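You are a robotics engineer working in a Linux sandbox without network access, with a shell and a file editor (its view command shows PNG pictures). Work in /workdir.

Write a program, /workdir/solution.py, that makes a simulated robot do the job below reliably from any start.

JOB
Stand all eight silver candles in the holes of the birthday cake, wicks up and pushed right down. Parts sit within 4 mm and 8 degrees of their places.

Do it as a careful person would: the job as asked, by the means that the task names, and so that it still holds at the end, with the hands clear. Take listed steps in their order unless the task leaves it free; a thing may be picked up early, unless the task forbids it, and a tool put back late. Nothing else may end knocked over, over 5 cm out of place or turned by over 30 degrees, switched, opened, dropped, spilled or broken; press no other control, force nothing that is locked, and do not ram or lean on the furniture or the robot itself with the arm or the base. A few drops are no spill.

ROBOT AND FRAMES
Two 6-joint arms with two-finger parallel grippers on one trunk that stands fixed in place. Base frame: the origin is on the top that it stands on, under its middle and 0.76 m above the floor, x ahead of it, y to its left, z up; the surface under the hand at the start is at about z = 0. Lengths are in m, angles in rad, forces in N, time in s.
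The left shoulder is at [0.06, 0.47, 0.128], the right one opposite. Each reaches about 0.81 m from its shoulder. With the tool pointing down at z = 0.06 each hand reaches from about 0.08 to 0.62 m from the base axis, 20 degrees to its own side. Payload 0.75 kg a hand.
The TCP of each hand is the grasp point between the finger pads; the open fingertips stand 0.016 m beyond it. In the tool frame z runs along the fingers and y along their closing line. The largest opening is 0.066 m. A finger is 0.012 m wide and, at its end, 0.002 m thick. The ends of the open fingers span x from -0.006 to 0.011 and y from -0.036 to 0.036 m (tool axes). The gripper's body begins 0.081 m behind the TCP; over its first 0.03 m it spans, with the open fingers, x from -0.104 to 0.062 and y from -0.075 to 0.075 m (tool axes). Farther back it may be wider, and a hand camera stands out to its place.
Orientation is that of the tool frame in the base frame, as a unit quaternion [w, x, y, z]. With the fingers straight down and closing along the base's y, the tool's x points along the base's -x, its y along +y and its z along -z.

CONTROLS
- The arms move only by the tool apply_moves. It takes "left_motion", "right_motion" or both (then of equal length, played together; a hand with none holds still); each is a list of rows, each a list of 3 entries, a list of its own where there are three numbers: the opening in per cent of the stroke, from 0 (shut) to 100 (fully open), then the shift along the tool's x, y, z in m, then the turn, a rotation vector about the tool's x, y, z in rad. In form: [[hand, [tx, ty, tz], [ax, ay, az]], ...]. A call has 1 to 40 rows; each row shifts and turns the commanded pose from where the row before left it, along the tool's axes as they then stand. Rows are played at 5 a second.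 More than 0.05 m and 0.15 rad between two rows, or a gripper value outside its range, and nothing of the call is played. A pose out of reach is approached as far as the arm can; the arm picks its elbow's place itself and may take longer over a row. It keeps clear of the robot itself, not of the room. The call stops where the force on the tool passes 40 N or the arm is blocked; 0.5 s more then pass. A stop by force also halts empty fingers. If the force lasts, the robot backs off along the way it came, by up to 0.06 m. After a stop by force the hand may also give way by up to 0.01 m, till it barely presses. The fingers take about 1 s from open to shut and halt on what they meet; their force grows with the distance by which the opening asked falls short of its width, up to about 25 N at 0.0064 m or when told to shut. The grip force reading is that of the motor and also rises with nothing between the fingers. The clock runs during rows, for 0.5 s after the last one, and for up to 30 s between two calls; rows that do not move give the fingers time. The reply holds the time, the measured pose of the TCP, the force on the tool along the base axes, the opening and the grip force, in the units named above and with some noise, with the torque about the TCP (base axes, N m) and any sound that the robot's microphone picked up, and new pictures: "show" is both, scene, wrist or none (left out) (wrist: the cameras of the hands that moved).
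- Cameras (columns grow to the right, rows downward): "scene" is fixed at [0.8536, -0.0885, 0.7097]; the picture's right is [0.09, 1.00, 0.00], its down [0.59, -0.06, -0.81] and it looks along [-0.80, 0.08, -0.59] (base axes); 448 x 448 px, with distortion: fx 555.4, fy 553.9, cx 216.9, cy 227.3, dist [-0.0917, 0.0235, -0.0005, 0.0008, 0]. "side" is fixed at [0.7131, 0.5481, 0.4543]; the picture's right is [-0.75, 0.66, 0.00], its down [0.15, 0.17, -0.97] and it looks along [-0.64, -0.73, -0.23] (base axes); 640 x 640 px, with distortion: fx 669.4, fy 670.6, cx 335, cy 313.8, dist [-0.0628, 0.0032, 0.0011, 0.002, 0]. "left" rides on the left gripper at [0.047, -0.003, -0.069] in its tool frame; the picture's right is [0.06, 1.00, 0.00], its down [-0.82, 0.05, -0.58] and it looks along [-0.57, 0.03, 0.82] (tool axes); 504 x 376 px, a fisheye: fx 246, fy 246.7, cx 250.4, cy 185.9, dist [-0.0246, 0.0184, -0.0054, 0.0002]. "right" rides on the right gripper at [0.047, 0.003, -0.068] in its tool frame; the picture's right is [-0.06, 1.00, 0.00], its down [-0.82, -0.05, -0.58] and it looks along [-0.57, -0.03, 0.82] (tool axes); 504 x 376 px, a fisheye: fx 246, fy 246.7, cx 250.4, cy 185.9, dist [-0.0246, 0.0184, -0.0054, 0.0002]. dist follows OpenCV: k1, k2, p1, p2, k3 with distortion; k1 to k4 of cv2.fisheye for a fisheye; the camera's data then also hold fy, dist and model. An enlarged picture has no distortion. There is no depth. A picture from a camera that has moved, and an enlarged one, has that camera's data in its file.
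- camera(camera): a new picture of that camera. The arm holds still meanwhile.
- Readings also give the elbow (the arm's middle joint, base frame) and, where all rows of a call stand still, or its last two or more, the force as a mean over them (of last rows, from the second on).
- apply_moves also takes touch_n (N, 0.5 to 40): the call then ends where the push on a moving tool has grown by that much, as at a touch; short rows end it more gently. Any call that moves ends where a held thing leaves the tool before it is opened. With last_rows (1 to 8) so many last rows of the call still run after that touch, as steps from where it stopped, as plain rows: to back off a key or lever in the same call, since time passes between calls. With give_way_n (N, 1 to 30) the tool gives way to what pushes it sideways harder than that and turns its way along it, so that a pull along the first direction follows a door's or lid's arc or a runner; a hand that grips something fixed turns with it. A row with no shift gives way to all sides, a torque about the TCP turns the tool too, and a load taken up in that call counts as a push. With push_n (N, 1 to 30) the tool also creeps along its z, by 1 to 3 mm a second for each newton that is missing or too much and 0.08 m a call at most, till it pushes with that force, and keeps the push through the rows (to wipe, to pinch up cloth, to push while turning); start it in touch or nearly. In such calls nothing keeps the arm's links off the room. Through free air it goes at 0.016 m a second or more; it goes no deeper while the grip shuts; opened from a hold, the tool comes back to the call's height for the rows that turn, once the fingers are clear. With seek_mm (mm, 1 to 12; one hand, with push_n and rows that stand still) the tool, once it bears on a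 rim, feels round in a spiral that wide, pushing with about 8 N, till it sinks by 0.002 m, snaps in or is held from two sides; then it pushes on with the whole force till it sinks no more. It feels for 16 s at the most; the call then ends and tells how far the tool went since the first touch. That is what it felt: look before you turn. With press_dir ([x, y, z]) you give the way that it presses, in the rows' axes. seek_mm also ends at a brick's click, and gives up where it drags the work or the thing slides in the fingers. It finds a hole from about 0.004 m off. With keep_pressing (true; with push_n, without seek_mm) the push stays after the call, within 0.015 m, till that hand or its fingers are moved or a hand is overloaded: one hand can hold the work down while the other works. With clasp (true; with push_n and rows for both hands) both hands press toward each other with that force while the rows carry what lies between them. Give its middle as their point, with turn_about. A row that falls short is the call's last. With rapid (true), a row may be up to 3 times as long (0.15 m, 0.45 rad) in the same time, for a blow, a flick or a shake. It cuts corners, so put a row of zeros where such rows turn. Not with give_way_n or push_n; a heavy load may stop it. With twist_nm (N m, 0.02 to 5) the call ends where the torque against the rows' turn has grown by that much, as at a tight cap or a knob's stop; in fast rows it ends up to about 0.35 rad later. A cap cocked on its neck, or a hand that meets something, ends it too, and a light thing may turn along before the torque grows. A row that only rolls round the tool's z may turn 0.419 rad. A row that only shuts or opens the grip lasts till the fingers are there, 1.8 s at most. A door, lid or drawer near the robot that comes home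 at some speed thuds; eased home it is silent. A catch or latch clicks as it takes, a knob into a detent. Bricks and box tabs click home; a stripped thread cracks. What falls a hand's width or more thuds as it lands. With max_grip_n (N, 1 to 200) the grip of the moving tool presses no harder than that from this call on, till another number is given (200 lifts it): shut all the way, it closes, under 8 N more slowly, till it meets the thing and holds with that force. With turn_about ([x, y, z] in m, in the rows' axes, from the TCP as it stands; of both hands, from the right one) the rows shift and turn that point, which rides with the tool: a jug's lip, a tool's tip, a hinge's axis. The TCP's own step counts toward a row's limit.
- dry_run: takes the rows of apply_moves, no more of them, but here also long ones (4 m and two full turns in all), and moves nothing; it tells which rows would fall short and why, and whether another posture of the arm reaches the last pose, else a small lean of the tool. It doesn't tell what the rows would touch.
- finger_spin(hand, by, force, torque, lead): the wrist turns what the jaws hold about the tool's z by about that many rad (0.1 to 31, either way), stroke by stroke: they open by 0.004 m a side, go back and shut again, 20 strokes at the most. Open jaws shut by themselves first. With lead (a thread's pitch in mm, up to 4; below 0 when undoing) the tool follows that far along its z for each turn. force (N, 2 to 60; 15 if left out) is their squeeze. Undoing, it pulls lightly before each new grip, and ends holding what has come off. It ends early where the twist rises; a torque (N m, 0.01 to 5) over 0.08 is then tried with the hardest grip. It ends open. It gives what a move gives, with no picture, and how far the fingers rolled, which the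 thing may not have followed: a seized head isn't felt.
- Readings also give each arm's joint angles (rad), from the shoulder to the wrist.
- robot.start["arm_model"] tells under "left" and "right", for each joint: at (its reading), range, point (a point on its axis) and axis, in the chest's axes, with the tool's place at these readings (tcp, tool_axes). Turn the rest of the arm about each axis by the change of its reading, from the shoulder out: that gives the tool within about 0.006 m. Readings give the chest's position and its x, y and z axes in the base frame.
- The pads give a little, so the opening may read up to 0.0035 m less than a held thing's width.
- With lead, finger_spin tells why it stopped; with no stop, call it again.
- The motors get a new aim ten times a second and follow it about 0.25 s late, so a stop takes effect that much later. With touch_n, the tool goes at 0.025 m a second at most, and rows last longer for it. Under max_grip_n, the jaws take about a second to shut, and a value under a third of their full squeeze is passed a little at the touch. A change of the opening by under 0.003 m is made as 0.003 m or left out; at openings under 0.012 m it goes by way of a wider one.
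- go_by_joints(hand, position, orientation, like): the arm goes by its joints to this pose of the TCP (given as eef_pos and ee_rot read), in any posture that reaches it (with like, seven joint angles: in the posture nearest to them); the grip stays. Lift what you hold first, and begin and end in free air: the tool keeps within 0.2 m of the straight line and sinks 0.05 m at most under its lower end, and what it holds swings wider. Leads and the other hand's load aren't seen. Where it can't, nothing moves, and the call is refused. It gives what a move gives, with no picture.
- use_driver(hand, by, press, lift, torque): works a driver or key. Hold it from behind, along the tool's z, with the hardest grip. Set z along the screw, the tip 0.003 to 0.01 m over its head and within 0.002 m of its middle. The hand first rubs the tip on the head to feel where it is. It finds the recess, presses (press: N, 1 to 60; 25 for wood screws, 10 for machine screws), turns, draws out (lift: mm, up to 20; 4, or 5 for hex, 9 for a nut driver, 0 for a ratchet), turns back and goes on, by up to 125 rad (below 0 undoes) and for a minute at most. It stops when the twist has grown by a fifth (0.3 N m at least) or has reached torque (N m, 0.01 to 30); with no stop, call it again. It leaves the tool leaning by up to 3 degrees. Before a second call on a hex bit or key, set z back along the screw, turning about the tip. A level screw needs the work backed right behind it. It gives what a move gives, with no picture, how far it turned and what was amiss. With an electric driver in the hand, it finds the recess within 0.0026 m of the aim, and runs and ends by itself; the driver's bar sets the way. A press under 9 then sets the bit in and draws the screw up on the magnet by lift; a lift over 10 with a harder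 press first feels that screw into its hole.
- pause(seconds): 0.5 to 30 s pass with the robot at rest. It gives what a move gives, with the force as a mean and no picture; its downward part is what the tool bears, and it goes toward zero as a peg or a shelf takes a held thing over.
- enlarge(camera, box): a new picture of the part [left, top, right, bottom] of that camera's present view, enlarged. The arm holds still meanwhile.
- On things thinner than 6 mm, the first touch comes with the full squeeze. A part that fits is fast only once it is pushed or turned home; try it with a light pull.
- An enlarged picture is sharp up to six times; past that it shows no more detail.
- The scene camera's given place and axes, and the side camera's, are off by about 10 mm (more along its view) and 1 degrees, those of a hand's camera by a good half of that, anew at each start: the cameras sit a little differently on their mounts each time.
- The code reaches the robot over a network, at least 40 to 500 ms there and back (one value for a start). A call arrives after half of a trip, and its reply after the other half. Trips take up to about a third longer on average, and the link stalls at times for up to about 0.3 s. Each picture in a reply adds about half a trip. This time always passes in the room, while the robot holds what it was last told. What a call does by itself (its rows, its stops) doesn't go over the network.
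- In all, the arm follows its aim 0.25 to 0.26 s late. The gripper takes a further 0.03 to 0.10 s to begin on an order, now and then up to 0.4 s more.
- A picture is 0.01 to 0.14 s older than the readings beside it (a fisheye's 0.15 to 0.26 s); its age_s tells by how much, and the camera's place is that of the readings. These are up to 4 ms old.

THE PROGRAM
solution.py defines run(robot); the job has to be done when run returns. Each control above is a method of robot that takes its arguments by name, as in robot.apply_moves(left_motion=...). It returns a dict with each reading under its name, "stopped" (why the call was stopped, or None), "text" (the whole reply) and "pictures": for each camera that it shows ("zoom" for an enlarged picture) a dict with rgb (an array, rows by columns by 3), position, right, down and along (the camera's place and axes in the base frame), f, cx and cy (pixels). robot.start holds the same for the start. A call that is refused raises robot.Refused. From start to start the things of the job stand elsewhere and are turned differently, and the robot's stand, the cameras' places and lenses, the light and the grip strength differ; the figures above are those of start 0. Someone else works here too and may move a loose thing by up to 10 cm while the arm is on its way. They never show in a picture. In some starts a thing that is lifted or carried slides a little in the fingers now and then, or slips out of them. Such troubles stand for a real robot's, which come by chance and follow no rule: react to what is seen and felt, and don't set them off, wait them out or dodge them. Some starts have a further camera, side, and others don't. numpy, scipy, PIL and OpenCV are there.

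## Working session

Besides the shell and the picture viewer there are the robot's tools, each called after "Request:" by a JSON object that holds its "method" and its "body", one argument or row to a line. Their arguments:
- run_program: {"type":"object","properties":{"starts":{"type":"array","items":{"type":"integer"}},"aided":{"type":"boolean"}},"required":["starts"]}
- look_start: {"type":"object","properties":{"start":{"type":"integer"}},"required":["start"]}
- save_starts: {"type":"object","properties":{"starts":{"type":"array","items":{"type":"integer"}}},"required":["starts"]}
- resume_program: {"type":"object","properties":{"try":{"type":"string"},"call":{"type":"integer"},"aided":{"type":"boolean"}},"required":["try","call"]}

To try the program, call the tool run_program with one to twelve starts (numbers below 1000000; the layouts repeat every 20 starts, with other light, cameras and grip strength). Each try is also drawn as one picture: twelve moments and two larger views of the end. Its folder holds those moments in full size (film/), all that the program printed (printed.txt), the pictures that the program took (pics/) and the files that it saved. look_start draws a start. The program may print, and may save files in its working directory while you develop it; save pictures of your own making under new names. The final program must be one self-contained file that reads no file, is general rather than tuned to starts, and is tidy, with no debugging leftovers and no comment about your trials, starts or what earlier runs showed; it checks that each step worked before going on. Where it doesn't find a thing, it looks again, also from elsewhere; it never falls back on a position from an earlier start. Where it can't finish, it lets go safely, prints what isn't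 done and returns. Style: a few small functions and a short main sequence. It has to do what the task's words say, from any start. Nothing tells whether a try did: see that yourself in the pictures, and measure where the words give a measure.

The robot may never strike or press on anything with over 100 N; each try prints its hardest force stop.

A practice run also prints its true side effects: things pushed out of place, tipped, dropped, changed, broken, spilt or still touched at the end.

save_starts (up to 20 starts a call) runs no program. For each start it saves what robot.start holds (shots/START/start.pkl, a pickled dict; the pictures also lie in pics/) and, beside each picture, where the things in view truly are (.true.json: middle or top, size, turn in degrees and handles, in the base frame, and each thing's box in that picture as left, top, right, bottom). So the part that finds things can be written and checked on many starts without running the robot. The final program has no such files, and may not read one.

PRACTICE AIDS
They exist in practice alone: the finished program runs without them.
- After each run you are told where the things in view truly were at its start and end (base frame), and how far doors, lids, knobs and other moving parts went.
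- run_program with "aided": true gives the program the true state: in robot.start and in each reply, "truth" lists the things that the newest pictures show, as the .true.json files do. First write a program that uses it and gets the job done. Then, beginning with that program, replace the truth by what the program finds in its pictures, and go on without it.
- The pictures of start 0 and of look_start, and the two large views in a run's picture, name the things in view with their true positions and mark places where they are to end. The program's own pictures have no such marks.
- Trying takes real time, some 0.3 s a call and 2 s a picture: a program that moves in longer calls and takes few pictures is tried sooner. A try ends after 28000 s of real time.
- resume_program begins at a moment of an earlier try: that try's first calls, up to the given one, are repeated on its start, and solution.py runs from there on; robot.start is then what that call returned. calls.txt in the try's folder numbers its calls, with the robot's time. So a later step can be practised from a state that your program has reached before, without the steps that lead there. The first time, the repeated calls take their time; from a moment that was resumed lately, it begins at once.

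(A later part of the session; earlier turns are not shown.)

```bash
cd /workdir && cat s2.py s3.py
```

```text
BOWS = sorted(np.c_[np.mgrid[-2:3, -2:3, -2:3].reshape(3, -1).T * 0.14, np.zeros((125, 3))], key=norm)
POLE = np.vstack([dots([0.025 * d, 0.025 * d + 0.6 * Z], 0.02) for d in level(np.arange(0, 6.3, 0.8))])


class Trouble(Exception):
    """A step did not work."""


class Arm:
    """One arm with its hand camera. Poses given to it and by it are corrected for the errors of its readings.

    cake is the cake's pose, things are points to keep clear of, hold is the tool's pose in a candle's frame (origin at
    its foot, z toward the wick), and taken is the pose that the held candle was taken from, if there is one.
    """

    def __init__(self, robot, side):
        self.robot, self.side, start = robot, side, robot.start
        model, chest = start["arm_model"][side], pose(start["chest position"], np.transpose(start["chest axes"]))
        points = apply(chest, [*model["point"], model["tcp"]])
        self.shoulder, self.links = points[1], norm(points[[3, 5, 7]] - points[[1, 3, 5]], axis=1)
        self.read(start)
        self.aim, self.opening, self.sag, self.push = self.reading, 100.0, np.zeros(6), np.zeros(6)
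        self.lens = View(start["pictures"][side])
        self.mount = inv(self.reading) @ self.lens.T
        self.base, self.offsets, self.seat = np.eye(4), np.zeros(6), self.mount
        self.cake, self.hold, self.taken, self.things = None, None, None, POLE
        # Rows count from the commanded pose, which no reading tells: command the pose that is read.
        with suppress(robot.Refused):
            self.read(robot.go_by_joints(hand=side, position=start[side + "_eef_pos"],
                                         orientation=start[side + "_ee_rot"], like=start[side + "_joint angles"]))

    def read(self, reply):
        w, *xyz = reply[self.side + "_ee_rot"]
        self.reading = pose(reply[self.side + "_eef_pos"], Rotation.from_quat([*xyz, w]).as_matrix())
        self.width = reply[self.side + "_grip_width"]

    def joints(self, T):
        upper, fore, hand = self.links
        wrist = T[:3, 3] - hand * T[:3, 2] - self.shoulder
        bend = np.arccos(np.clip((wrist @ wrist - upper ** 2 - fore ** 2) / (2 * upper * fore), -1, 1))
        lean = np.arccos(unit(wrist)[2]) - np.arctan2(fore * np.sin(bend), upper + fore * np.cos(bend))
        M = (rot(bearing(wrist) * Z) @ rot((lean + bend) * Y)).T @ T[:3, :3]
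        return np.array([bearing(wrist), lean, bend, bearing(M[:, 2]), np.arccos(M[2, 2]), np.arctan2(M[2, 1], -M[2, 0])])

    def place(self, q):
        upper = rot(q[0] * Z) @ rot(q[1] * Y)
        fore = upper @ rot(q[2] * Y)
        hand = fore @ rot(q[3] * Z) @ rot(q[4] * Y) @ rot(q[5] * Z)
        return pose(self.shoulder + self.links @ [upper[:, 2], fore[:, 2], hand[:, 2]], hand)

    def angles(self, T):
        """The joints' readings at which the tool truly stands at T."""
        return self.joints(inv(self.base) @ T) - self.offsets

    def tool(self, dq=0):
        """Where the tool truly stands, or would stand with the joints turned on by dq."""
        return self.base @ self.place(self.joints(self.reading) + self.offsets + dq)

    def candle(self, dq=0):
        return self.tool(dq) @ inv(self.hold)

    def reaches(self, T, slack=0):
        """Whether the joints can take a pose with ease, and with the forearm clear of the robot's pole."""
        q, span = np.degrees(self.angles(T)), (apply(T, -self.links[2] * Z) - self.shoulder)[:2]
        nearest = self.shoulder[:2] + span * np.clip(-self.shoulder[:2] @ span / (span @ span), 0, 1)
        return (np.abs(q[2:] - [80, 0, 70, 0]) < np.add([59, 150, 48, 160], slack)).all() and norm(nearest) > 0.085 - slack / 1000

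    def room(self, T):
        """How far the hand, and the candle that it may hold, would be from things."""
        free = clearance(self.things, T, self.opening * 0.00066)
        if self.taken is None:
            return free
        local = apply(self.hold @ inv(T), self.things)
        return min(free, norm(local - np.clip(local, 0, 0.127 * Z), axis=1).min() - RADIUS)

    def look(self, around=None):
        """A new picture; enlarged round the given points, if any."""
        if around is None:
            view = View(self.robot.camera(camera=self.side)["pictures"][self.side])
        else:
            self.lens.T = self.tool() @ self.seat
            size = np.array(self.lens.rgb.shape[1::-1])
            uv = np.clip(self.lens.project(around), 0, size)
            half = np.clip(np.ptp(uv, axis=0).max() / 2 + 8, 40, 180)
            middle = np.clip((uv.min(0) + uv.max(0)) / 2, half, size - half)
            box = np.r_[middle - half, middle + half].astype(int).tolist()
            view = View(self.robot.enlarge(camera=self.side, box=box)["pictures"]["zoom"])
        view.T = self.tool() @ self.seat
        return view

    def calibrate(self, sights):
        """Fit the joints' offsets, the camera's seat and the lean of the arm's base to sightings of the cake."""
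        def parts(x):
            return x[:6], self.mount @ pose(x[9:12], rot(x[6:9])), pose(x[12:15], rot(x[15:]))

        def misfit(x):
            offsets, seat, cake = parts(x)
            gaps = [inv(self.place(self.joints(reading) + offsets) @ seat) @ cake @ seen for reading, seen in sights]
            spread = [0.001, 0.01, 0.01, 0.03, 0.03, 0.05] + [0.008] * 3 + [0.006] * 3 + [9, 9, 0.002, 0.008, 0.008, 99]
            return np.concatenate([x / spread] + [np.r_[gap[:3, 3] / 0.0003, rotvec(gap[:3, :3]) / 0.0015] for gap in gaps])
        cake = sights[-1][0] @ self.mount @ inv(sights[-1][1])
        fit = least_squares(misfit, np.r_[np.zeros(12), cake[:3, 3], rotvec(cake[:3, :3])])
        self.offsets, self.seat, cake = parts(fit.x)
        self.cake = pose(cake[:3, 3] * [1, 1, 0], rot(bearing(cake[:3, 0]) * Z))
        self.base = self.cake @ inv(cake)
        return fit.fun[18:].std()

    def play(self, path):
        """Command some poses as they are, and check that the arm has followed."""
        for i in range(0, len(path), 40):
            part = path[i:i + 40]
            steps = [inv(A) @ B for A, B in zip([self.aim] + part, part)]
            rows = [[self.opening, step[:3, 3].tolist(), rotvec(step[:3, :3]).tolist()] for step in steps]
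            reply = self.robot.apply_moves(**{self.side + "_motion": rows})
            self.read(reply)
            self.aim, lag = part[-1], inv(self.reading) @ part[-1]
            if reply["stopped"] or norm(lag[:3, 3]) > 0.06 or norm(rotvec(lag[:3, :3])) > 0.12:
                self.aim, self.push = self.reading, np.zeros(6)
                raise Trouble(f"the {self.side} arm was held up ({reply['stopped']})")

    def friction(self, q):
        """How far each joint's aim must lead it before it moves."""
        reach = self.links[0] * np.sin(q[1]) + self.links[1] * np.sin(q[1] + q[2])
        return np.radians([0.12, 0.1 + 1.3 * reach, 0.45, 0.2, 0.24, 0.12])

    def glide(self, path, step=0.002):
        """Follow poses that lie close together, leading each joint by its sag and by the friction that it meets."""
        q, aims = self.joints(self.reading), [self.joints(self.aim)]
        for T in path:
            first, q = q, self.angles(T)
            friction, idle = self.friction(q), aims[-1] - self.push - q
            self.push = np.clip((q - first) / 0.002, -1, 1) * friction
            lead = np.where(np.abs(q - first) > 1e-5, self.sag + self.push, idle)
            if np.abs(first + lead - aims[-1]).sum() > 0.004:
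                aims += list(np.linspace(aims[-1], first + lead, int(np.abs(first + lead - aims[-1]).sum() / 0.06) + 2)[1:])
            n = int(max(norm((self.place(q) - self.place(first))[:3, 3]) / step, np.abs(q - first).sum() / 0.14)) + 1
            aims += list(np.linspace(first, q, n + 1)[1:] + lead)
        self.play([self.place(aim) for aim in aims[1:] + aims[-1:]])
        now = self.joints(self.reading)
        self.sag += 0.4 * (np.minimum(np.abs(now - first), np.abs(q - first)) > 0.003) * np.clip(q - now, -0.01, 0.01)
        self.sag = np.clip(self.sag, aims[-1] - now - 1.3 * friction, aims[-1] - now + 1.3 * friction)

    def go(self, T):
        """Move to a far pose joint by joint, on the flattest bow that keeps clear of things."""
        first, last = self.joints(self.reading), self.angles(T)
        ks = np.linspace(0, 1, int(np.abs(last - first).sum() / 0.1) + 3)[:, None]
        ends, tried = (self.tool(), T), []
        enough = min(0.03, *(self.room(end) for end in ends)) - 0.003
        for bow in BOWS:
            path = [self.tool(dq) for dq in ks * (last - first) + np.sin(np.pi * ks) * bow][1:]
            low = min(P[2, 3] for P in path) - min(end[2, 3] for end in ends) + 0.05
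            strained = not all(self.reaches(P, 6) for P in path)
            tried.append((min(low, *map(self.room, path)) - strained - 0.005 * norm(bow), path))
            if tried[-1][0] > enough:
                break
        note("go", side=self.side, room=max(o[0] for o in tried) * 1000, enough=enough * 1000, bows=len(tried))
        self.glide(max(tried, key=lambda option: option[0])[1], 0.03)

    def slide(self, *corners):
        """Move slowly along straight lines through some poses."""
        self.glide(line(self.tool(), *corners), 0.011)

    def settle(self, T, within=0.0015):
        """Move to a nearby pose and correct the landing."""
        self.slide(T)
        for _ in range(4):
            if norm((T - self.tool())[:3, 3]) > within:
                self.glide([T])

    def steer(self, candle):
        """Bring the held candle near a pose close by; joints that would stick and slip for little gain stay still."""
        def gap(T, dq=0):
            return (np.c_[T[:3, 3], 0.015 * T[:3, 2]] - self.candle(dq)[:3, [3, 2]] * [1, 0.015]).ravel()
        J = np.array([gap(candle) - gap(candle, dq) for dq in 1e-4 * np.eye(6)]).T / 1e-4
        scatter, options = 0.5 * self.friction(self.joints(self.reading)) * norm(J, axis=0), []
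        for used in np.ndindex(*[2] * 6):
            K = J * used
            dq = np.linalg.solve(K.T @ K + 0.01 ** 2 * np.eye(6), K.T @ gap(candle))
            options.append((norm(np.r_[gap(candle, dq), scatter * used, 0.01 * dq]), dq))
        self.glide([self.tool(min(options, key=lambda option: option[0])[1])], 0.005)

    def pause(self):
        self.read(self.robot.pause(seconds=0.5))

    def grip(self, width):
        self.opening = min(100.0, 100 * width / 0.066)
        self.play([self.aim])


def hand_boxes(opening):
    """The hand as boxes in the tool frame: x, y and z ranges."""
    half = opening * 500
    boxes = [((-25, 25), (-75, 75), (-103, -77)), ((-30, 30), (-35, 35), (-240, -95)), ((-104, -20), (-21, 21), (-140, -98)),
             ((20, 64), (-9, 9), (-90, -68)), ((-28, 28), (-half - 28, half + 28), (-78, -44))]
    for z in range(-44, 16, 5):
        x, y = np.interp(z, [-50, -38, 16], [28, 20, 6]), half + np.interp(z, [-60, -35, 16], [28, 25, 2])
        boxes.append(((-x, x), (-y, y), (z, z + 5)))
    return np.array(boxes) / 1000


def clearance(points, T, opening):
    boxes, local = hand_boxes(opening), apply(inv(T), points)[:, None]
    local = local[norm(local[:, 0] + 0.11 * Z, axis=1) < 0.18]
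    return norm(np.maximum(np.maximum(boxes[..., 0] - local, local - boxes[..., 1]), 0), axis=2).min(initial=0.05)


def cake_points(filled):
    """Points on the cake, its stand, its picks and its candles, in the cake's frame."""
    ring = level(np.linspace(0, 2 * np.pi, 100))
    rims = [r * ring + z * Z for r, z in ((0.171, 0.105), (0.15, 0.1), (0.114, 0.15), (0.114, 0.19), (0.09, 0.192), (0.065, 0.192))]
    wires = [dots(np.array(wire) / 1000) for wire in WIRES]
    balls = [wire[-2] + 0.006 * ring[::12] for wire in wires]
    return np.vstack(rims + wires + balls + [dots([hole, hole + 0.1 * Z]) for hole in filled])


def mark_things(arms, filled, row):
    for arm in arms:
        arm.things = np.vstack([POLE, apply(arm.cake, cake_points(filled))] + [dots([spot, spot + 0.135 * Z]) for spot in row])


def rate(arm, poses, opening, slack=0):
    """Free room round the hand at the tightest of some poses; negative if one is out of reach."""
    return min(0.016, *(clearance(arm.things, T, opening) for T in poses)) if all(arm.reaches(T, slack) for T in poses) else -1


# Stages of putting a candle in: how far it leans toward the hand (degrees), and its foot from the hole's mouth (mm)
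# toward the hand and upward. The low edge of the leaning foot dips in, is drawn against the rim, and the candle rises.
HOVER = (17.5, -2, 18)
NEAR = [(16.5, -2, 15), (15, -2, 10), (13.5, -2, 5.5)]
DIP = [(13.2, -2, 4.5), (12.7, -2, 2), (12, -2, -1.4)]
DRAWN = (11, 1.6, -2.8)
SINK = [(9.5, 0.6, -4.5), (6.5, 0.2, -8), (2.5, 0, -13), (0, 0, -18), (0, 0, -22)]
BACKED = (3, 25, -10)


class Way:
    """How a hand comes to one hole: along heading, which it has turned to by ease on its way in."""

    def __init__(self, arm, hole, heading, ease):
        self.arm, self.hole, self.heading, self.ease = arm, hole, heading, ease

    def candle(self, lean, back, up):
        foot = self.hole + (up * Z - back * level(self.heading)) / 1000
        return self.arm.cake @ pose(foot, rot(self.heading * Z) @ rot(-np.radians(lean) * Y))

    def tool(self, *stage):
        return self.candle(*stage) @ self.arm.hold

    def height(self):
        """How far the held candle's foot is above the hole's mouth, in mm."""
        return 1000 * (apply(inv(self.arm.cake), self.arm.candle()[:3, 3]) - self.hole)[2]

    def outside(self):
        """The pose on the ring round the cake from which the hand comes in."""
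        hover, d = inv(self.arm.cake) @ self.tool(*HOVER), level(self.heading - self.ease)
        at = hover[:3, 3] * [1, 1, 0]
        far = at @ d + np.sqrt((at @ d) ** 2 + RING ** 2 - at @ at)
        return self.arm.cake @ pose(hover[:3, 3] - far * d, rot(-self.ease * Z) @ hover[:3, :3])

    def room(self, slack=0):
        """The least free room round the hand and the candle on the way in and out."""
        arm, seated = self.arm, self.tool(*SINK[-1])
        carrying = line(self.tool(*HOVER), self.outside(), gap=0.02) + [self.tool(*stage) for stage in [HOVER] + DIP[::2] + SINK[::2]]
        leaving = [seated] + line(seated, self.tool(*BACKED), self.outside(), gap=0.02)
        room = min(rate(arm, carrying, 0.004, slack), rate(arm, leaving, 0.01, slack))
        swept = np.vstack([apply(T @ inv(arm.hold), dots([0 * Z, 0.127 * Z])) for T in carrying])
        return min(room, cKDTree(arm.things[arm.things[:, 2] > 0.197]).query(swept)[0].min() - 2 * RADIUS)


def plan_place(arm, hole, slack=0):
    """The roomiest way to a hole, if possible with no other candle right behind it, and its room."""
    def merit(way):
        apart = np.abs(bearing(HOLES - hole) - way.heading).min(initial=0.17)
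        return way.room(slack) + 0.0005 * (2 * apart - abs(way.heading - 0.3) - way.ease)
    way = max((Way(arm, hole, heading, ease) for heading in np.radians(np.arange(-20, 121, 3)) for ease in (0, 0.4)), key=merit)
    note("way", room=way.room(slack) * 1000, angles=np.degrees([way.heading, way.ease]))
    return way, way.room(slack)


def plan_pick(arm, spot, way):
    """Poses in which the hand comes over a candle in the rack, looks at it twice, stands before it and takes it."""
    def option(heading):
        grasp = pose(spot + RACK_FLOOR * Z, rot(heading * Z)) @ arm.hold
        before = shifted(grasp, -0.04 * level(heading))
        above = pose(before[:3, 3] + 0.1 * Z, attitude(heading, 0.8))
        aside = max((shifted(above, k * above[:3, 1]) for k in (-0.05, 0.05)), key=lambda T: rate(arm, [T], 0.025))
        poses, q = [shifted(aside, 0.04 * Z), aside, above, before, grasp], arm.angles(grasp)
        room = min(rate(arm, poses, 0.025), rate(arm, [shifted(grasp, up * Z) for up in (0.06, 0.14)], 0.004))
        return room - 0.0005 * np.abs(q - arm.angles(way.outside())).sum() + 0.003 * min(q[4], 0.7), room, poses
    _, room, poses = max(map(option, np.radians(np.arange(-20, 141, 5))), key=lambda option: option[0])
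    note("plan", room=room * 1000, heading=np.degrees(bearing(poses[-1][:3, 2])))
    if room <= 0:
        raise Trouble("a candle is out of reach")
    return poses


def plan_watch(arm, way, filled):
    """Poses, best first, from which the other hand's camera sees a candle over a hole from the side and apart from the rest."""
    options = []
    for angle in np.radians(np.arange(180, 59, -3)):
        eye = 0.285 * level(angle) + 0.32 * Z
        sight = bearing(way.hole - eye)
        apart = np.abs(bearing(np.reshape(filled, (-1, 3)) - eye) - sight).min(initial=0.06)
        for turn in (0, 0.25, 0.5):
            T = pose(np.zeros(3), attitude(sight - turn, 1.0))
            T = arm.cake @ shifted(T, eye - apply(T, arm.seat[:3, 3]))
            if arm.reaches(T):
                options.append((turn - abs(np.sin(sight - way.heading)) - 15 * apart, T))
                break
    if not options:
        raise Trouble("the left camera cannot get to see a hole")
    return [T for _, T in sorted(options, key=lambda option: option[0])]
```

```bash
cd /workdir && cat s4.py; cat t42.py; cat wrapper.py base.py flow.py
```

```text
REST = {"right": pose([0.27, -0.22, 0.34], attitude(0.4, 0.6)), "left": pose([0.33, 0.4, 0.36], attitude(-0.5, 0.5))}
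LOOKOUTS = {side: [pose([0.33, y, 0.365], attitude(heading, tilt)) for tilt in (0.7, 0.85) for y in ys]
            for side, heading, ys in (("right", 0.45, (-0.2, -0.12, -0.3)), ("left", -0.7, (0.04, 0.11, 0.18)))}
TOURS = {"right": [(10, 25, 0.15, 0.36), (-5, 45, 0.16, 0.31), (15, 50, 0.16, 0.28), (40, 35, 0.15, 0.34), (75, 30, 0.16, 0.34), (75, 50, 0.18, 0.30)],
         "left": [(-35, 50, 0.2, 0.31), (-60, 35, 0.21, 0.33), (-70, 52, 0.2, 0.31), (-90, 50, 0.21, 0.31)]}
SURVEY = [pose(p, attitude(*np.radians(a))) for p, a in (
    ((0.33, -0.33, 0.34), (95, 28)), ((0.33, -0.15, 0.37), (95, 25)), ((0.32, -0.02, 0.31), (90, 30)),
    ((0.16, -0.25, 0.32), (15, 15)), ((0.17, -0.28, 0.26), (70, 35)))]


def note(*args, **kw):
    pass


def sight(arm):
    """Search for the cake and take a close picture of it; gives the arm's reading and the camera's pose in the cake's frame."""
    arm.pause()
    wide = arm.look()
    score, seen = find_cake(wide)
    note("find", side=arm.side, score=score)
    if score < 3:
        return []
    view = arm.look(apply(wide.T @ inv(seen), PEARLS))
    view.T = seen
    for _ in range(3):
        score = refit(view, [view.T], 0.02)
    note("sight", view, side=arm.side, score=score)
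    return [(arm.reading, view.T)] if score > 10 else []


def search(arm):
    """Go from lookout to lookout until the cake shows; gives that sighting."""
    for lookout in LOOKOUTS[arm.side]:
        arm.go(lookout)
        sights = sight(arm)
        if sights:
            return sights
    raise Trouble(f"the {arm.side} camera does not find the cake")


def learn(arm):
    """Find the cake and look at it from several sides to learn the errors of the arm and its camera."""
    for limit in (1, 1.3, 2):
        sights = search(arm)
        arm.calibrate(sights)
        mark_things([arm], HOLES, [])
        for heading, tilt, distance, height in TOURS[arm.side]:
            T = pose(arm.cake[:3, 3] - distance * level(np.radians(heading)) + height * Z, attitude(*np.radians([heading, tilt])))
            if arm.reaches(T):
                arm.go(T)
                sights += sight(arm)
        misfit = arm.calibrate(sights)
        note("learn", side=arm.side, n=len(sights), misfit=misfit, cake=arm.cake[:3, 3], state={k: getattr(arm, k) for k in ("cake", "base", "offsets", "seat")})
        if len(sights) > 2 and misfit < limit:
            return arm.go(REST[arm.side])
    raise Trouble(f"the {arm.side} camera's views of the cake do not agree")


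def survey(hand, count):
    """The places of the candles that stand in the rack, from right to left."""
    views = []
    hand.grip(0.066)
    for T in SURVEY:
        if hand.room(T) > 0.02:
            hand.go(T)
            hand.pause()
            views.append(hand.look())
    hand.go(REST["right"])
    row, scores = find_row(views, count)
    note("survey", *views, first=row[0], last=row[-1], scores=scores)
    if scores.max() < 0.4:
        raise Trouble("no candle shows in the rack")
    return list(row[scores >= 0.4])


def spot_candle(views, spot, reach):
    """The place near spot where the views show a candle standing in the rack."""
    grid = spot + np.stack([*np.mgrid[-reach:reach:41j, -reach:reach:41j], np.zeros((41, 41))], -1).reshape(-1, 3)
    scores = np.array([outline(view, grid + np.arange(0.04, 0.11, 0.002)[:, None, None] * Z, Z).mean(0) for view in views])
    best = scores.sum(0).argmax()
    note("above", *views, gap=grid[best] - spot, scores=scores[:, best], at=grid[best])
    if scores[:, best].min() < 0.3:
        raise Trouble("a candle is not where it stood")
    return grid[best]


def fetch(hand, hole, spot):
    """Take the candle at spot from the rack, with the fingers leaning as they will have to over its hole."""
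    for tilt, enough in ((55, 0.008), (62, 0.003), (69, 0.001)):
        hand.hold = pose(GRIP * Z, attitude(0, np.radians(tilt)))
        way, room = plan_place(hand, hole)
        if room > enough:
            break
    else:
        raise Trouble("a hole is out of reach")
    over, aside, above, before, grasp = plan_pick(hand, spot, way)
    hand.grip(0.025)
    hand.go(over)
    views, ends = [], [spot + 0.03 * Z, spot + 0.12 * Z]
    for T in (aside, above):
        hand.go(T)
        views.append(hand.look(ends))
    found = spot_candle(views, spot, 0.012)
    hand.settle(shifted(before, found - spot), 0.002)
    found = spot_candle([views[0], hand.look(ends)], found, 0.006)
    hand.settle(shifted(grasp, found - spot))
    note("grasp", gap=(hand.tool() - grasp)[:3, 3] - found + spot)
    hand.grip(0)
    hand.pause()
    hand.taken = pose(found + RACK_FLOOR * Z, rot(bearing(grasp[:3, 2]) * Z))
    hand.hold = inv(hand.taken) @ hand.tool()
    hand.hold[1, 3] = 0
    hand.slide(shifted(hand.tool(), 0.03 * Z))
    hand.glide(line(hand.tool(), shifted(grasp, found - spot + 0.14 * Z)), 0.03)
    glance(hand, 0.005)


def glance(hand, slack):
    """Make sure that the hand holds a candle, and correct the hold as far as the hand's own camera tells."""
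    view = hand.look()
    candle, score = measure([view], [slack], hand.candle(), (0.015, 0.05))
    slide, match = find_top(view, candle)
    note("glance", view, score=score, slide=slide * 1000, match=match, candle=candle, gap=(candle - hand.candle())[:3, 3])
    if match > 0.77 or score > 0.45:
        hand.hold = inv(candle @ pose(min(slide, 0) * (match > 0.77) * Z)) @ hand.tool()
    elif hand.width < 0.001:
        hand.taken = None
        raise Trouble("the hand is empty")


def track_cake(arm, view, sags=(0,)):
    """Correct an arm's idea of the cake's pose on a picture of the pearls; gives how well they fit."""
    camera = view.T
    score = refit(view, [shifted(inv(arm.cake) @ camera, sag * Z) for sag in sags], 0.002)
    note("track", view, side=arm.side, score=score, step=inv(arm.cake) @ camera @ inv(view.T))
    if score > 3:
        arm.cake = camera @ inv(view.T)
    view.T = camera
    return score


def watch_cake(hand, watcher):
    """See with the watching camera that the cake stands where it did, and follow it where it has given way a little."""
    watcher.pause()
    before = watcher.cake
    if track_cake(watcher, watcher.look(apply(before, PEARLS)), (0, -0.004, 0.004)) < 7:
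        watcher.cake = before
        raise Trouble("the cake is not where it stood")
    hand.cake = watcher.cake @ inv(before) @ hand.cake


def inspect(hand, watcher, way, reach):
    """Measure the held candle with both cameras and correct the hold, lengthwise by up to reach.

    Gives how far the candle's line passes from the middle of the hole's mouth.
    """
    watch_cake(hand, watcher)
    hand.pause()
    ends = apply(inv(hand.cake) @ hand.candle(), [-0.015 * Z, 0.055 * Z])
    aside = watcher.look(apply(watcher.cake, ends))
    wide, close = hand.look(), hand.look(apply(hand.cake, ends))
    track_cake(hand, wide)
    for view, arm in ((aside, watcher), (close, hand)):
        view.T = inv(arm.cake) @ view.T
    guess, height = inv(hand.cake) @ hand.candle(), way.height() / 1000
    candle, score = measure((aside, close), (0.012, 0.0015), guess, (max(0.005, 0.004 - height), hand.hold[2, 3] - 0.013))
    slide = find_foot((aside, close), candle, min(reach, 0.7 * height)) if min(reach, height) > 0.001 else 0
    candle = candle @ pose(slide * Z)
    note("measure", aside, close, match=1, slide=slide * 1e3, gap=(candle - guess)[:3, 3], axis=candle[:3, 2], score=score, foot=candle[:3, 3] - way.hole, hole=way.hole)
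    if score < 0.35:
        raise Trouble("the held candle does not show")
    hand.hold = inv(hand.cake @ candle) @ hand.tool()
    note("dip", depth=-way.height(), miss=candle[:3, 3] - way.height() / 1000 * candle[:3, 2] - way.hole, hole=way.hole, first=reach > 0)
    return norm(np.cross(way.hole - candle[:3, 3], candle[:3, 2]))


def lower(hand, way, stages):
    """Steer the held candle's foot down through some stages."""
    for lean, back, up in stages:
        for _ in range(3):
            hand.steer(way.candle(lean, back, min(up, max(way.height(), 3))))
            if way.height() < up + (1 if up < 0 else 3):
                break
        note("stage", at=rot(-way.heading * Z) @ (hand.candle() - way.candle(lean, back, up))[:3, 3], k=_)


def dip(hand, watcher, way):
    """Try once to bring the held candle's foot into the hole; a foot that misses it makes the cake sink."""
    inspect(hand, watcher, way, 0.012)
    if way.room(8) < -0.003:
        raise Trouble("the candle has turned in the fingers")
    pressed = watcher.cake[2, 3] - 0.002
    lower(hand, way, NEAR)
    inspect(hand, watcher, way, 0.002)
    for _ in range(3):
        lower(hand, way, DIP)
        hand.steer(way.candle(*DRAWN))
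        note("stage", at=rot(-way.heading * Z) @ (hand.candle() - way.candle(*DRAWN))[:3, 3], k=0, drawn=True)
        if way.height() < -1:
            break
    if inspect(hand, watcher, way, 0) > 0.0018 or way.height() > -0.7:
        return False
    for stage in SINK[:2]:
        if watcher.cake[2, 3] > pressed:
            lower(hand, way, [stage])
            watch_cake(hand, watcher)
            note("sunk", by=(pressed + 0.002 - watcher.cake[2, 3]) * 1000, depth=-way.height())
    return watcher.cake[2, 3] > pressed


def enter(hand, watcher, way):
    """Bring the held candle deep into the hole."""
    for _ in range(4):
        hand.settle(way.tool(*HOVER), 0.005)
        if dip(hand, watcher, way):
            return hand.glide([way.tool(*stage) for stage in SINK[2:]])
        note("missed")
        hand.slide(shifted(hand.tool(), (0.012 - way.height() / 1000) * Z))
    raise Trouble("a candle would not go into its hole")


def excess(hand, way):
    """Back off from a candle in its hole and see how much higher than a seated one it stands; in doubt, look again."""
    highs = []
    for rise in (0, 0.01, -0.005):
        hand.slide(shifted(way.tool(*BACKED), rise * Z))
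        track_cake(hand, hand.look())
        seated = hand.cake @ pose(way.hole - DEPTH * Z)
        view = hand.look(apply(seated, [0.09 * Z, 0.15 * Z]))
        high, match = find_top(view, seated, 0.022, 0.006)
        note("standing", view, side=hand.side, high=high * 1000, match=match, seated=seated)
        if (match > 0.7 and abs(high + 0.002) < 0.004) or (match > 0.45 and any(abs(high - h) < 0.003 for h in highs)):
            return high
        highs.append(high)
    raise Trouble("a candle does not show in its hole")


def seat(hand, way):
    """Let go of the candle deep in its hole and see that it is right down; else take hold again and push."""
    hand.taken = None
    hand.grip(0.01)
    for _ in range(3):
        high = excess(hand, way)
        if high < 0.003:
            return
        hand.slide(way.tool(0, 0, 1000 * (high - DEPTH)))
        hand.grip(0)
        try:
            hand.slide(way.tool(0, 0, -1000 * DEPTH - 1))
        finally:
            hand.grip(0.01)
    raise Trouble("a candle is not right down")


def plant(hand, watcher, hole, filled, attempt):
    """Stand the held candle in a hole while the other hand's camera watches, from elsewhere at each attempt."""
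    way, room = plan_place(hand, hole)
    if room < 0.0015:
        way, room = plan_place(hand, hole, 4)
    if room < 0.001:
        raise Trouble("a hole is out of reach")
    hand.go(way.outside())
    lookouts = plan_watch(watcher, way, filled)
    watcher.go(lookouts[3 * attempt % len(lookouts)])
    watch_cake(hand, watcher)
    glance(hand, 0.002)
    try:
        enter(hand, watcher, way)
        filled.append(hole)
        seat(hand, way)
    finally:
        hand.slide(way.tool(*(BACKED if hand.taken is None else HOVER)), way.outside())
        watcher.go(REST["left"])


def put_back(hand):
    """Stand the held candle in the hole of the rack that it was taken from."""
    taken = inv(hand.cake) @ hand.taken
    way = Way(hand, apply(taken, (RACK_TOP - RACK_FLOOR) * Z), bearing(taken[:3, 0]), 0)
    hand.go(way.tool(0, 0, 115))
    hand.slide(way.tool(*HOVER))
    lower(hand, way, NEAR + DIP + [DRAWN] + SINK[:-1])
    hand.grip(0.025)
    hand.taken = None
    hand.slide(way.tool(0, 40, -18), way.tool(0, 40, 115))


def draw_back(hand, watcher):
    """Bring both hands clear of everything."""
    watcher.go(REST["left"])
    hand.slide(shifted(hand.tool(), max(0, 0.21 - hand.tool()[2, 3]) * Z))
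    hand.go(REST["right"])


def start_afresh(hand, watcher):
    """After trouble: draw back, find the cake again and make sure of the held candle."""
    draw_back(hand, watcher)
    for arm in (watcher, hand):
        seen = search(arm)[0][1]
        cake = arm.tool() @ arm.seat @ inv(seen)
        arm.cake = pose(apply(cake, 0.19 * Z) * [1, 1, 0], rot(bearing(cake[:3, 0]) * Z))
        mark_things([arm], HOLES, [])
        arm.go(REST[arm.side])
    if hand.taken is not None:
        glance(hand, 0.005)


def fill_holes(hand, watcher, done):
    """Fill the holes from the far side on. After trouble look at everything anew, and at times take the next hole first."""
    todo, filled, row, setbacks = list(HOLES), [], [], 0
    while todo and setbacks < 6:
        try:
            if setbacks:
                start_afresh(hand, watcher)
            note("hole", name="HGFEDCBA"[norm(HOLES - todo[0], axis=1).argmin()])
            mark_things([hand, watcher], filled, row)
            if hand.taken is None:
                (spot, *others), row = row or survey(hand, len(todo)), []
                mark_things([hand, watcher], filled, others)
                fetch(hand, todo[0], spot)
                row = others
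            plant(hand, watcher, todo[0], filled, setbacks)
            done.append(todo.pop(0))
            setbacks = 0
        except (Trouble, hand.robot.Refused) as trouble:
            note("trouble", what=str(trouble))
            print("Trouble:", trouble)
            setbacks += 1
            if len(filled) + len(todo) > len(HOLES):
                todo.pop(0)
            elif setbacks % 2 == 0:
                todo[:2] = todo[:2][::-1]


def run(robot):
    hand, watcher, done = Arm(robot, "right"), Arm(robot, "left"), []
    try:
        draw_back(hand, watcher)
        hand.grip(0)
        learn(watcher)
        learn(hand)
        fill_holes(hand, watcher, done)
        if hand.taken is not None:
            put_back(hand)
        draw_back(hand, watcher)
    except (Trouble, robot.Refused) as trouble:
        print("Stopped:", trouble)
    if len(done) < len(HOLES):
        print(f"Not done: {len(HOLES) - len(done)} of the {len(HOLES)} candles are not known to stand right down in the cake.")
# random layouts, kinematic only
from fake import *
base.QUIET=True
R.Refused=KeyError
for i in range(int(sys.argv[1]),int(sys.argv[2])):
    g=np.random.default_rng(i); r=R(i%20)
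    y=g.choice([-.07,-.07,-.12,-.17]); mid=np.array([g.uniform(.175,.24),y+g.uniform(.01,.125),0]); yaw=np.radians(g.uniform(-23,23))
    row=mid+np.outer((np.arange(8)-3.5)*.042,level(np.pi/2+yaw))
    cake=pose([0.47,y,0]); offs={s:np.radians(g.normal(size=6)*[0,.5,.6,1.5,1.5,3]) for s in('left','right')}
    base.sight=lambda arm: [(arm.reading,inv(cake)@arm.place(arm.joints(arm.reading)+offs[arm.side])@arm.mount)]
    Arm.look=lambda s,around=None: None
    base.find_row=lambda v,c:(row[8-c:],np.ones(c))
    base.spot_candle=lambda v,spot,reach:spot
    base.glance=lambda *h:0
    base.track_cake=base.watch_cake=lambda *a:0
    base.find_top=lambda *a:(0,1)
    base.inspect=lambda *a: 0
    out=[]
    def note(tag,*v,**kw):
        if tag=='hole': out.append('|'+kw['name'])
        if tag=='way' and kw['room']<5: out.append('way%.0f'%kw['room'])
        if tag=='plan' and kw['room']<10: out.append('%d(%.0f)'%(round(kw['heading']),kw['room']))
        if tag=='go' and (kw['room']<12): out.append('GO-%s:%d/%d/%d'%(kw['side'],kw['room'],kw['enough'],kw['bows']))
        if tag=='trouble': out.append('TROUBLE:'+kw['what'][:14]); raise KeyError('stop')
    base.note=note; base.print=lambda *a:0
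    base.run(r)
    print(i,y,mid[:2].round(2),round(np.degrees(yaw)),row[-1][:2].round(2),''.join(o if o[0]=='|' else ' '+o for o in out),flush=True)
import sys
sys.path.insert(0,'/workdir')
from flow import *
import pickle
exec(''.join(open('/workdir/s%d.py'%i).read() for i in (1,2,3,4)))
np.set_printoptions(precision=2,suppress=True,linewidth=200)
LOG=[]; QUIET=False
def note(tag,*views,**kw):
    LOG.append((tag,[{k:(v if k!='rgb' else cv2.imencode('.png',v)[1]) for k,v in w.__dict__.items() if k!='light'} for w in views],kw))
    MM=('gap','moved','foot','at','miss','first','last','cake')
    if not QUIET: print(tag,*['%s=%s'%(k,np.round(v*1e3,1) if k in MM else np.round(np.degrees(v),2) if k in('axis','turned','q','aim') else v if isinstance(v,str) else np.round(v,2)) for k,v in kw.items() if k!='hole'])
def dump(): pickle.dump(LOG,open('log.pkl','wb'))
def save(*arms,**kw): pickle.dump(([{k:v for k,v in a.__dict__.items() if k not in('robot','lens')} for a in arms],kw),open('state.pkl','wb'))
def restore(robot,d,aims=None):
    arms,kw=pickle.load(open(f'/workdir/runs/{d}/state.pkl','rb')); out=[]
    for a in arms:
        A=Arm.__new__(Arm); A.__dict__.update(a); A.robot=robot; A.read(robot.start); A.aim=A.reading; out.append(A)
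        A.lens=View(robot.camera(camera=A.side)['pictures'][A.side])
    return out,kw
class Spy:
    """dev only: logs every call's readings"""
    def __init__(s,robot):
        s.r=robot; s.start=robot.start; s.Refused=robot.Refused
        LOG.append(('start',[],{k:v for k,v in robot.start.items() if k not in('pictures','truth')}|{'cams':{k:{a:b for a,b in p.items() if a!='rgb'} for k,p in robot.start['pictures'].items()}}))
    def __getattr__(s,name):
        def call(**kw):
            rep=getattr(s.r,name)(**kw)
            LOG.append(('call',[],dict(name=name,args=kw,reply={k:v for k,v in rep.items() if k not in('pictures','truth','text')},cams={k:{a:b for a,b in p.items() if a!='rgb'} for k,p in rep.get('pictures',{}).items()})))
            return rep
        return call
_glide=Arm.glide
def _g(self,path,step=0.002):
    first,aim0,sag=self.joints(self.reading),self.joints(self.aim),self.sag.copy()
    _glide(self,path,step)
    LOG.append(('glide',[],dict(side=self.side,n=len(path),first=first,aim0=aim0,sag=sag,q=self.angles(path[-1]),aim=self.joints(self.aim),now=self.joints(self.reading))))
Arm.glide=_g
from base import *
import base, traceback
def run(robot):
  base.QUIET=True; robot=Spy(robot)
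  try: base.run(robot)
  except Exception: traceback.print_exc(limit=-3)
  finally: dump()
```

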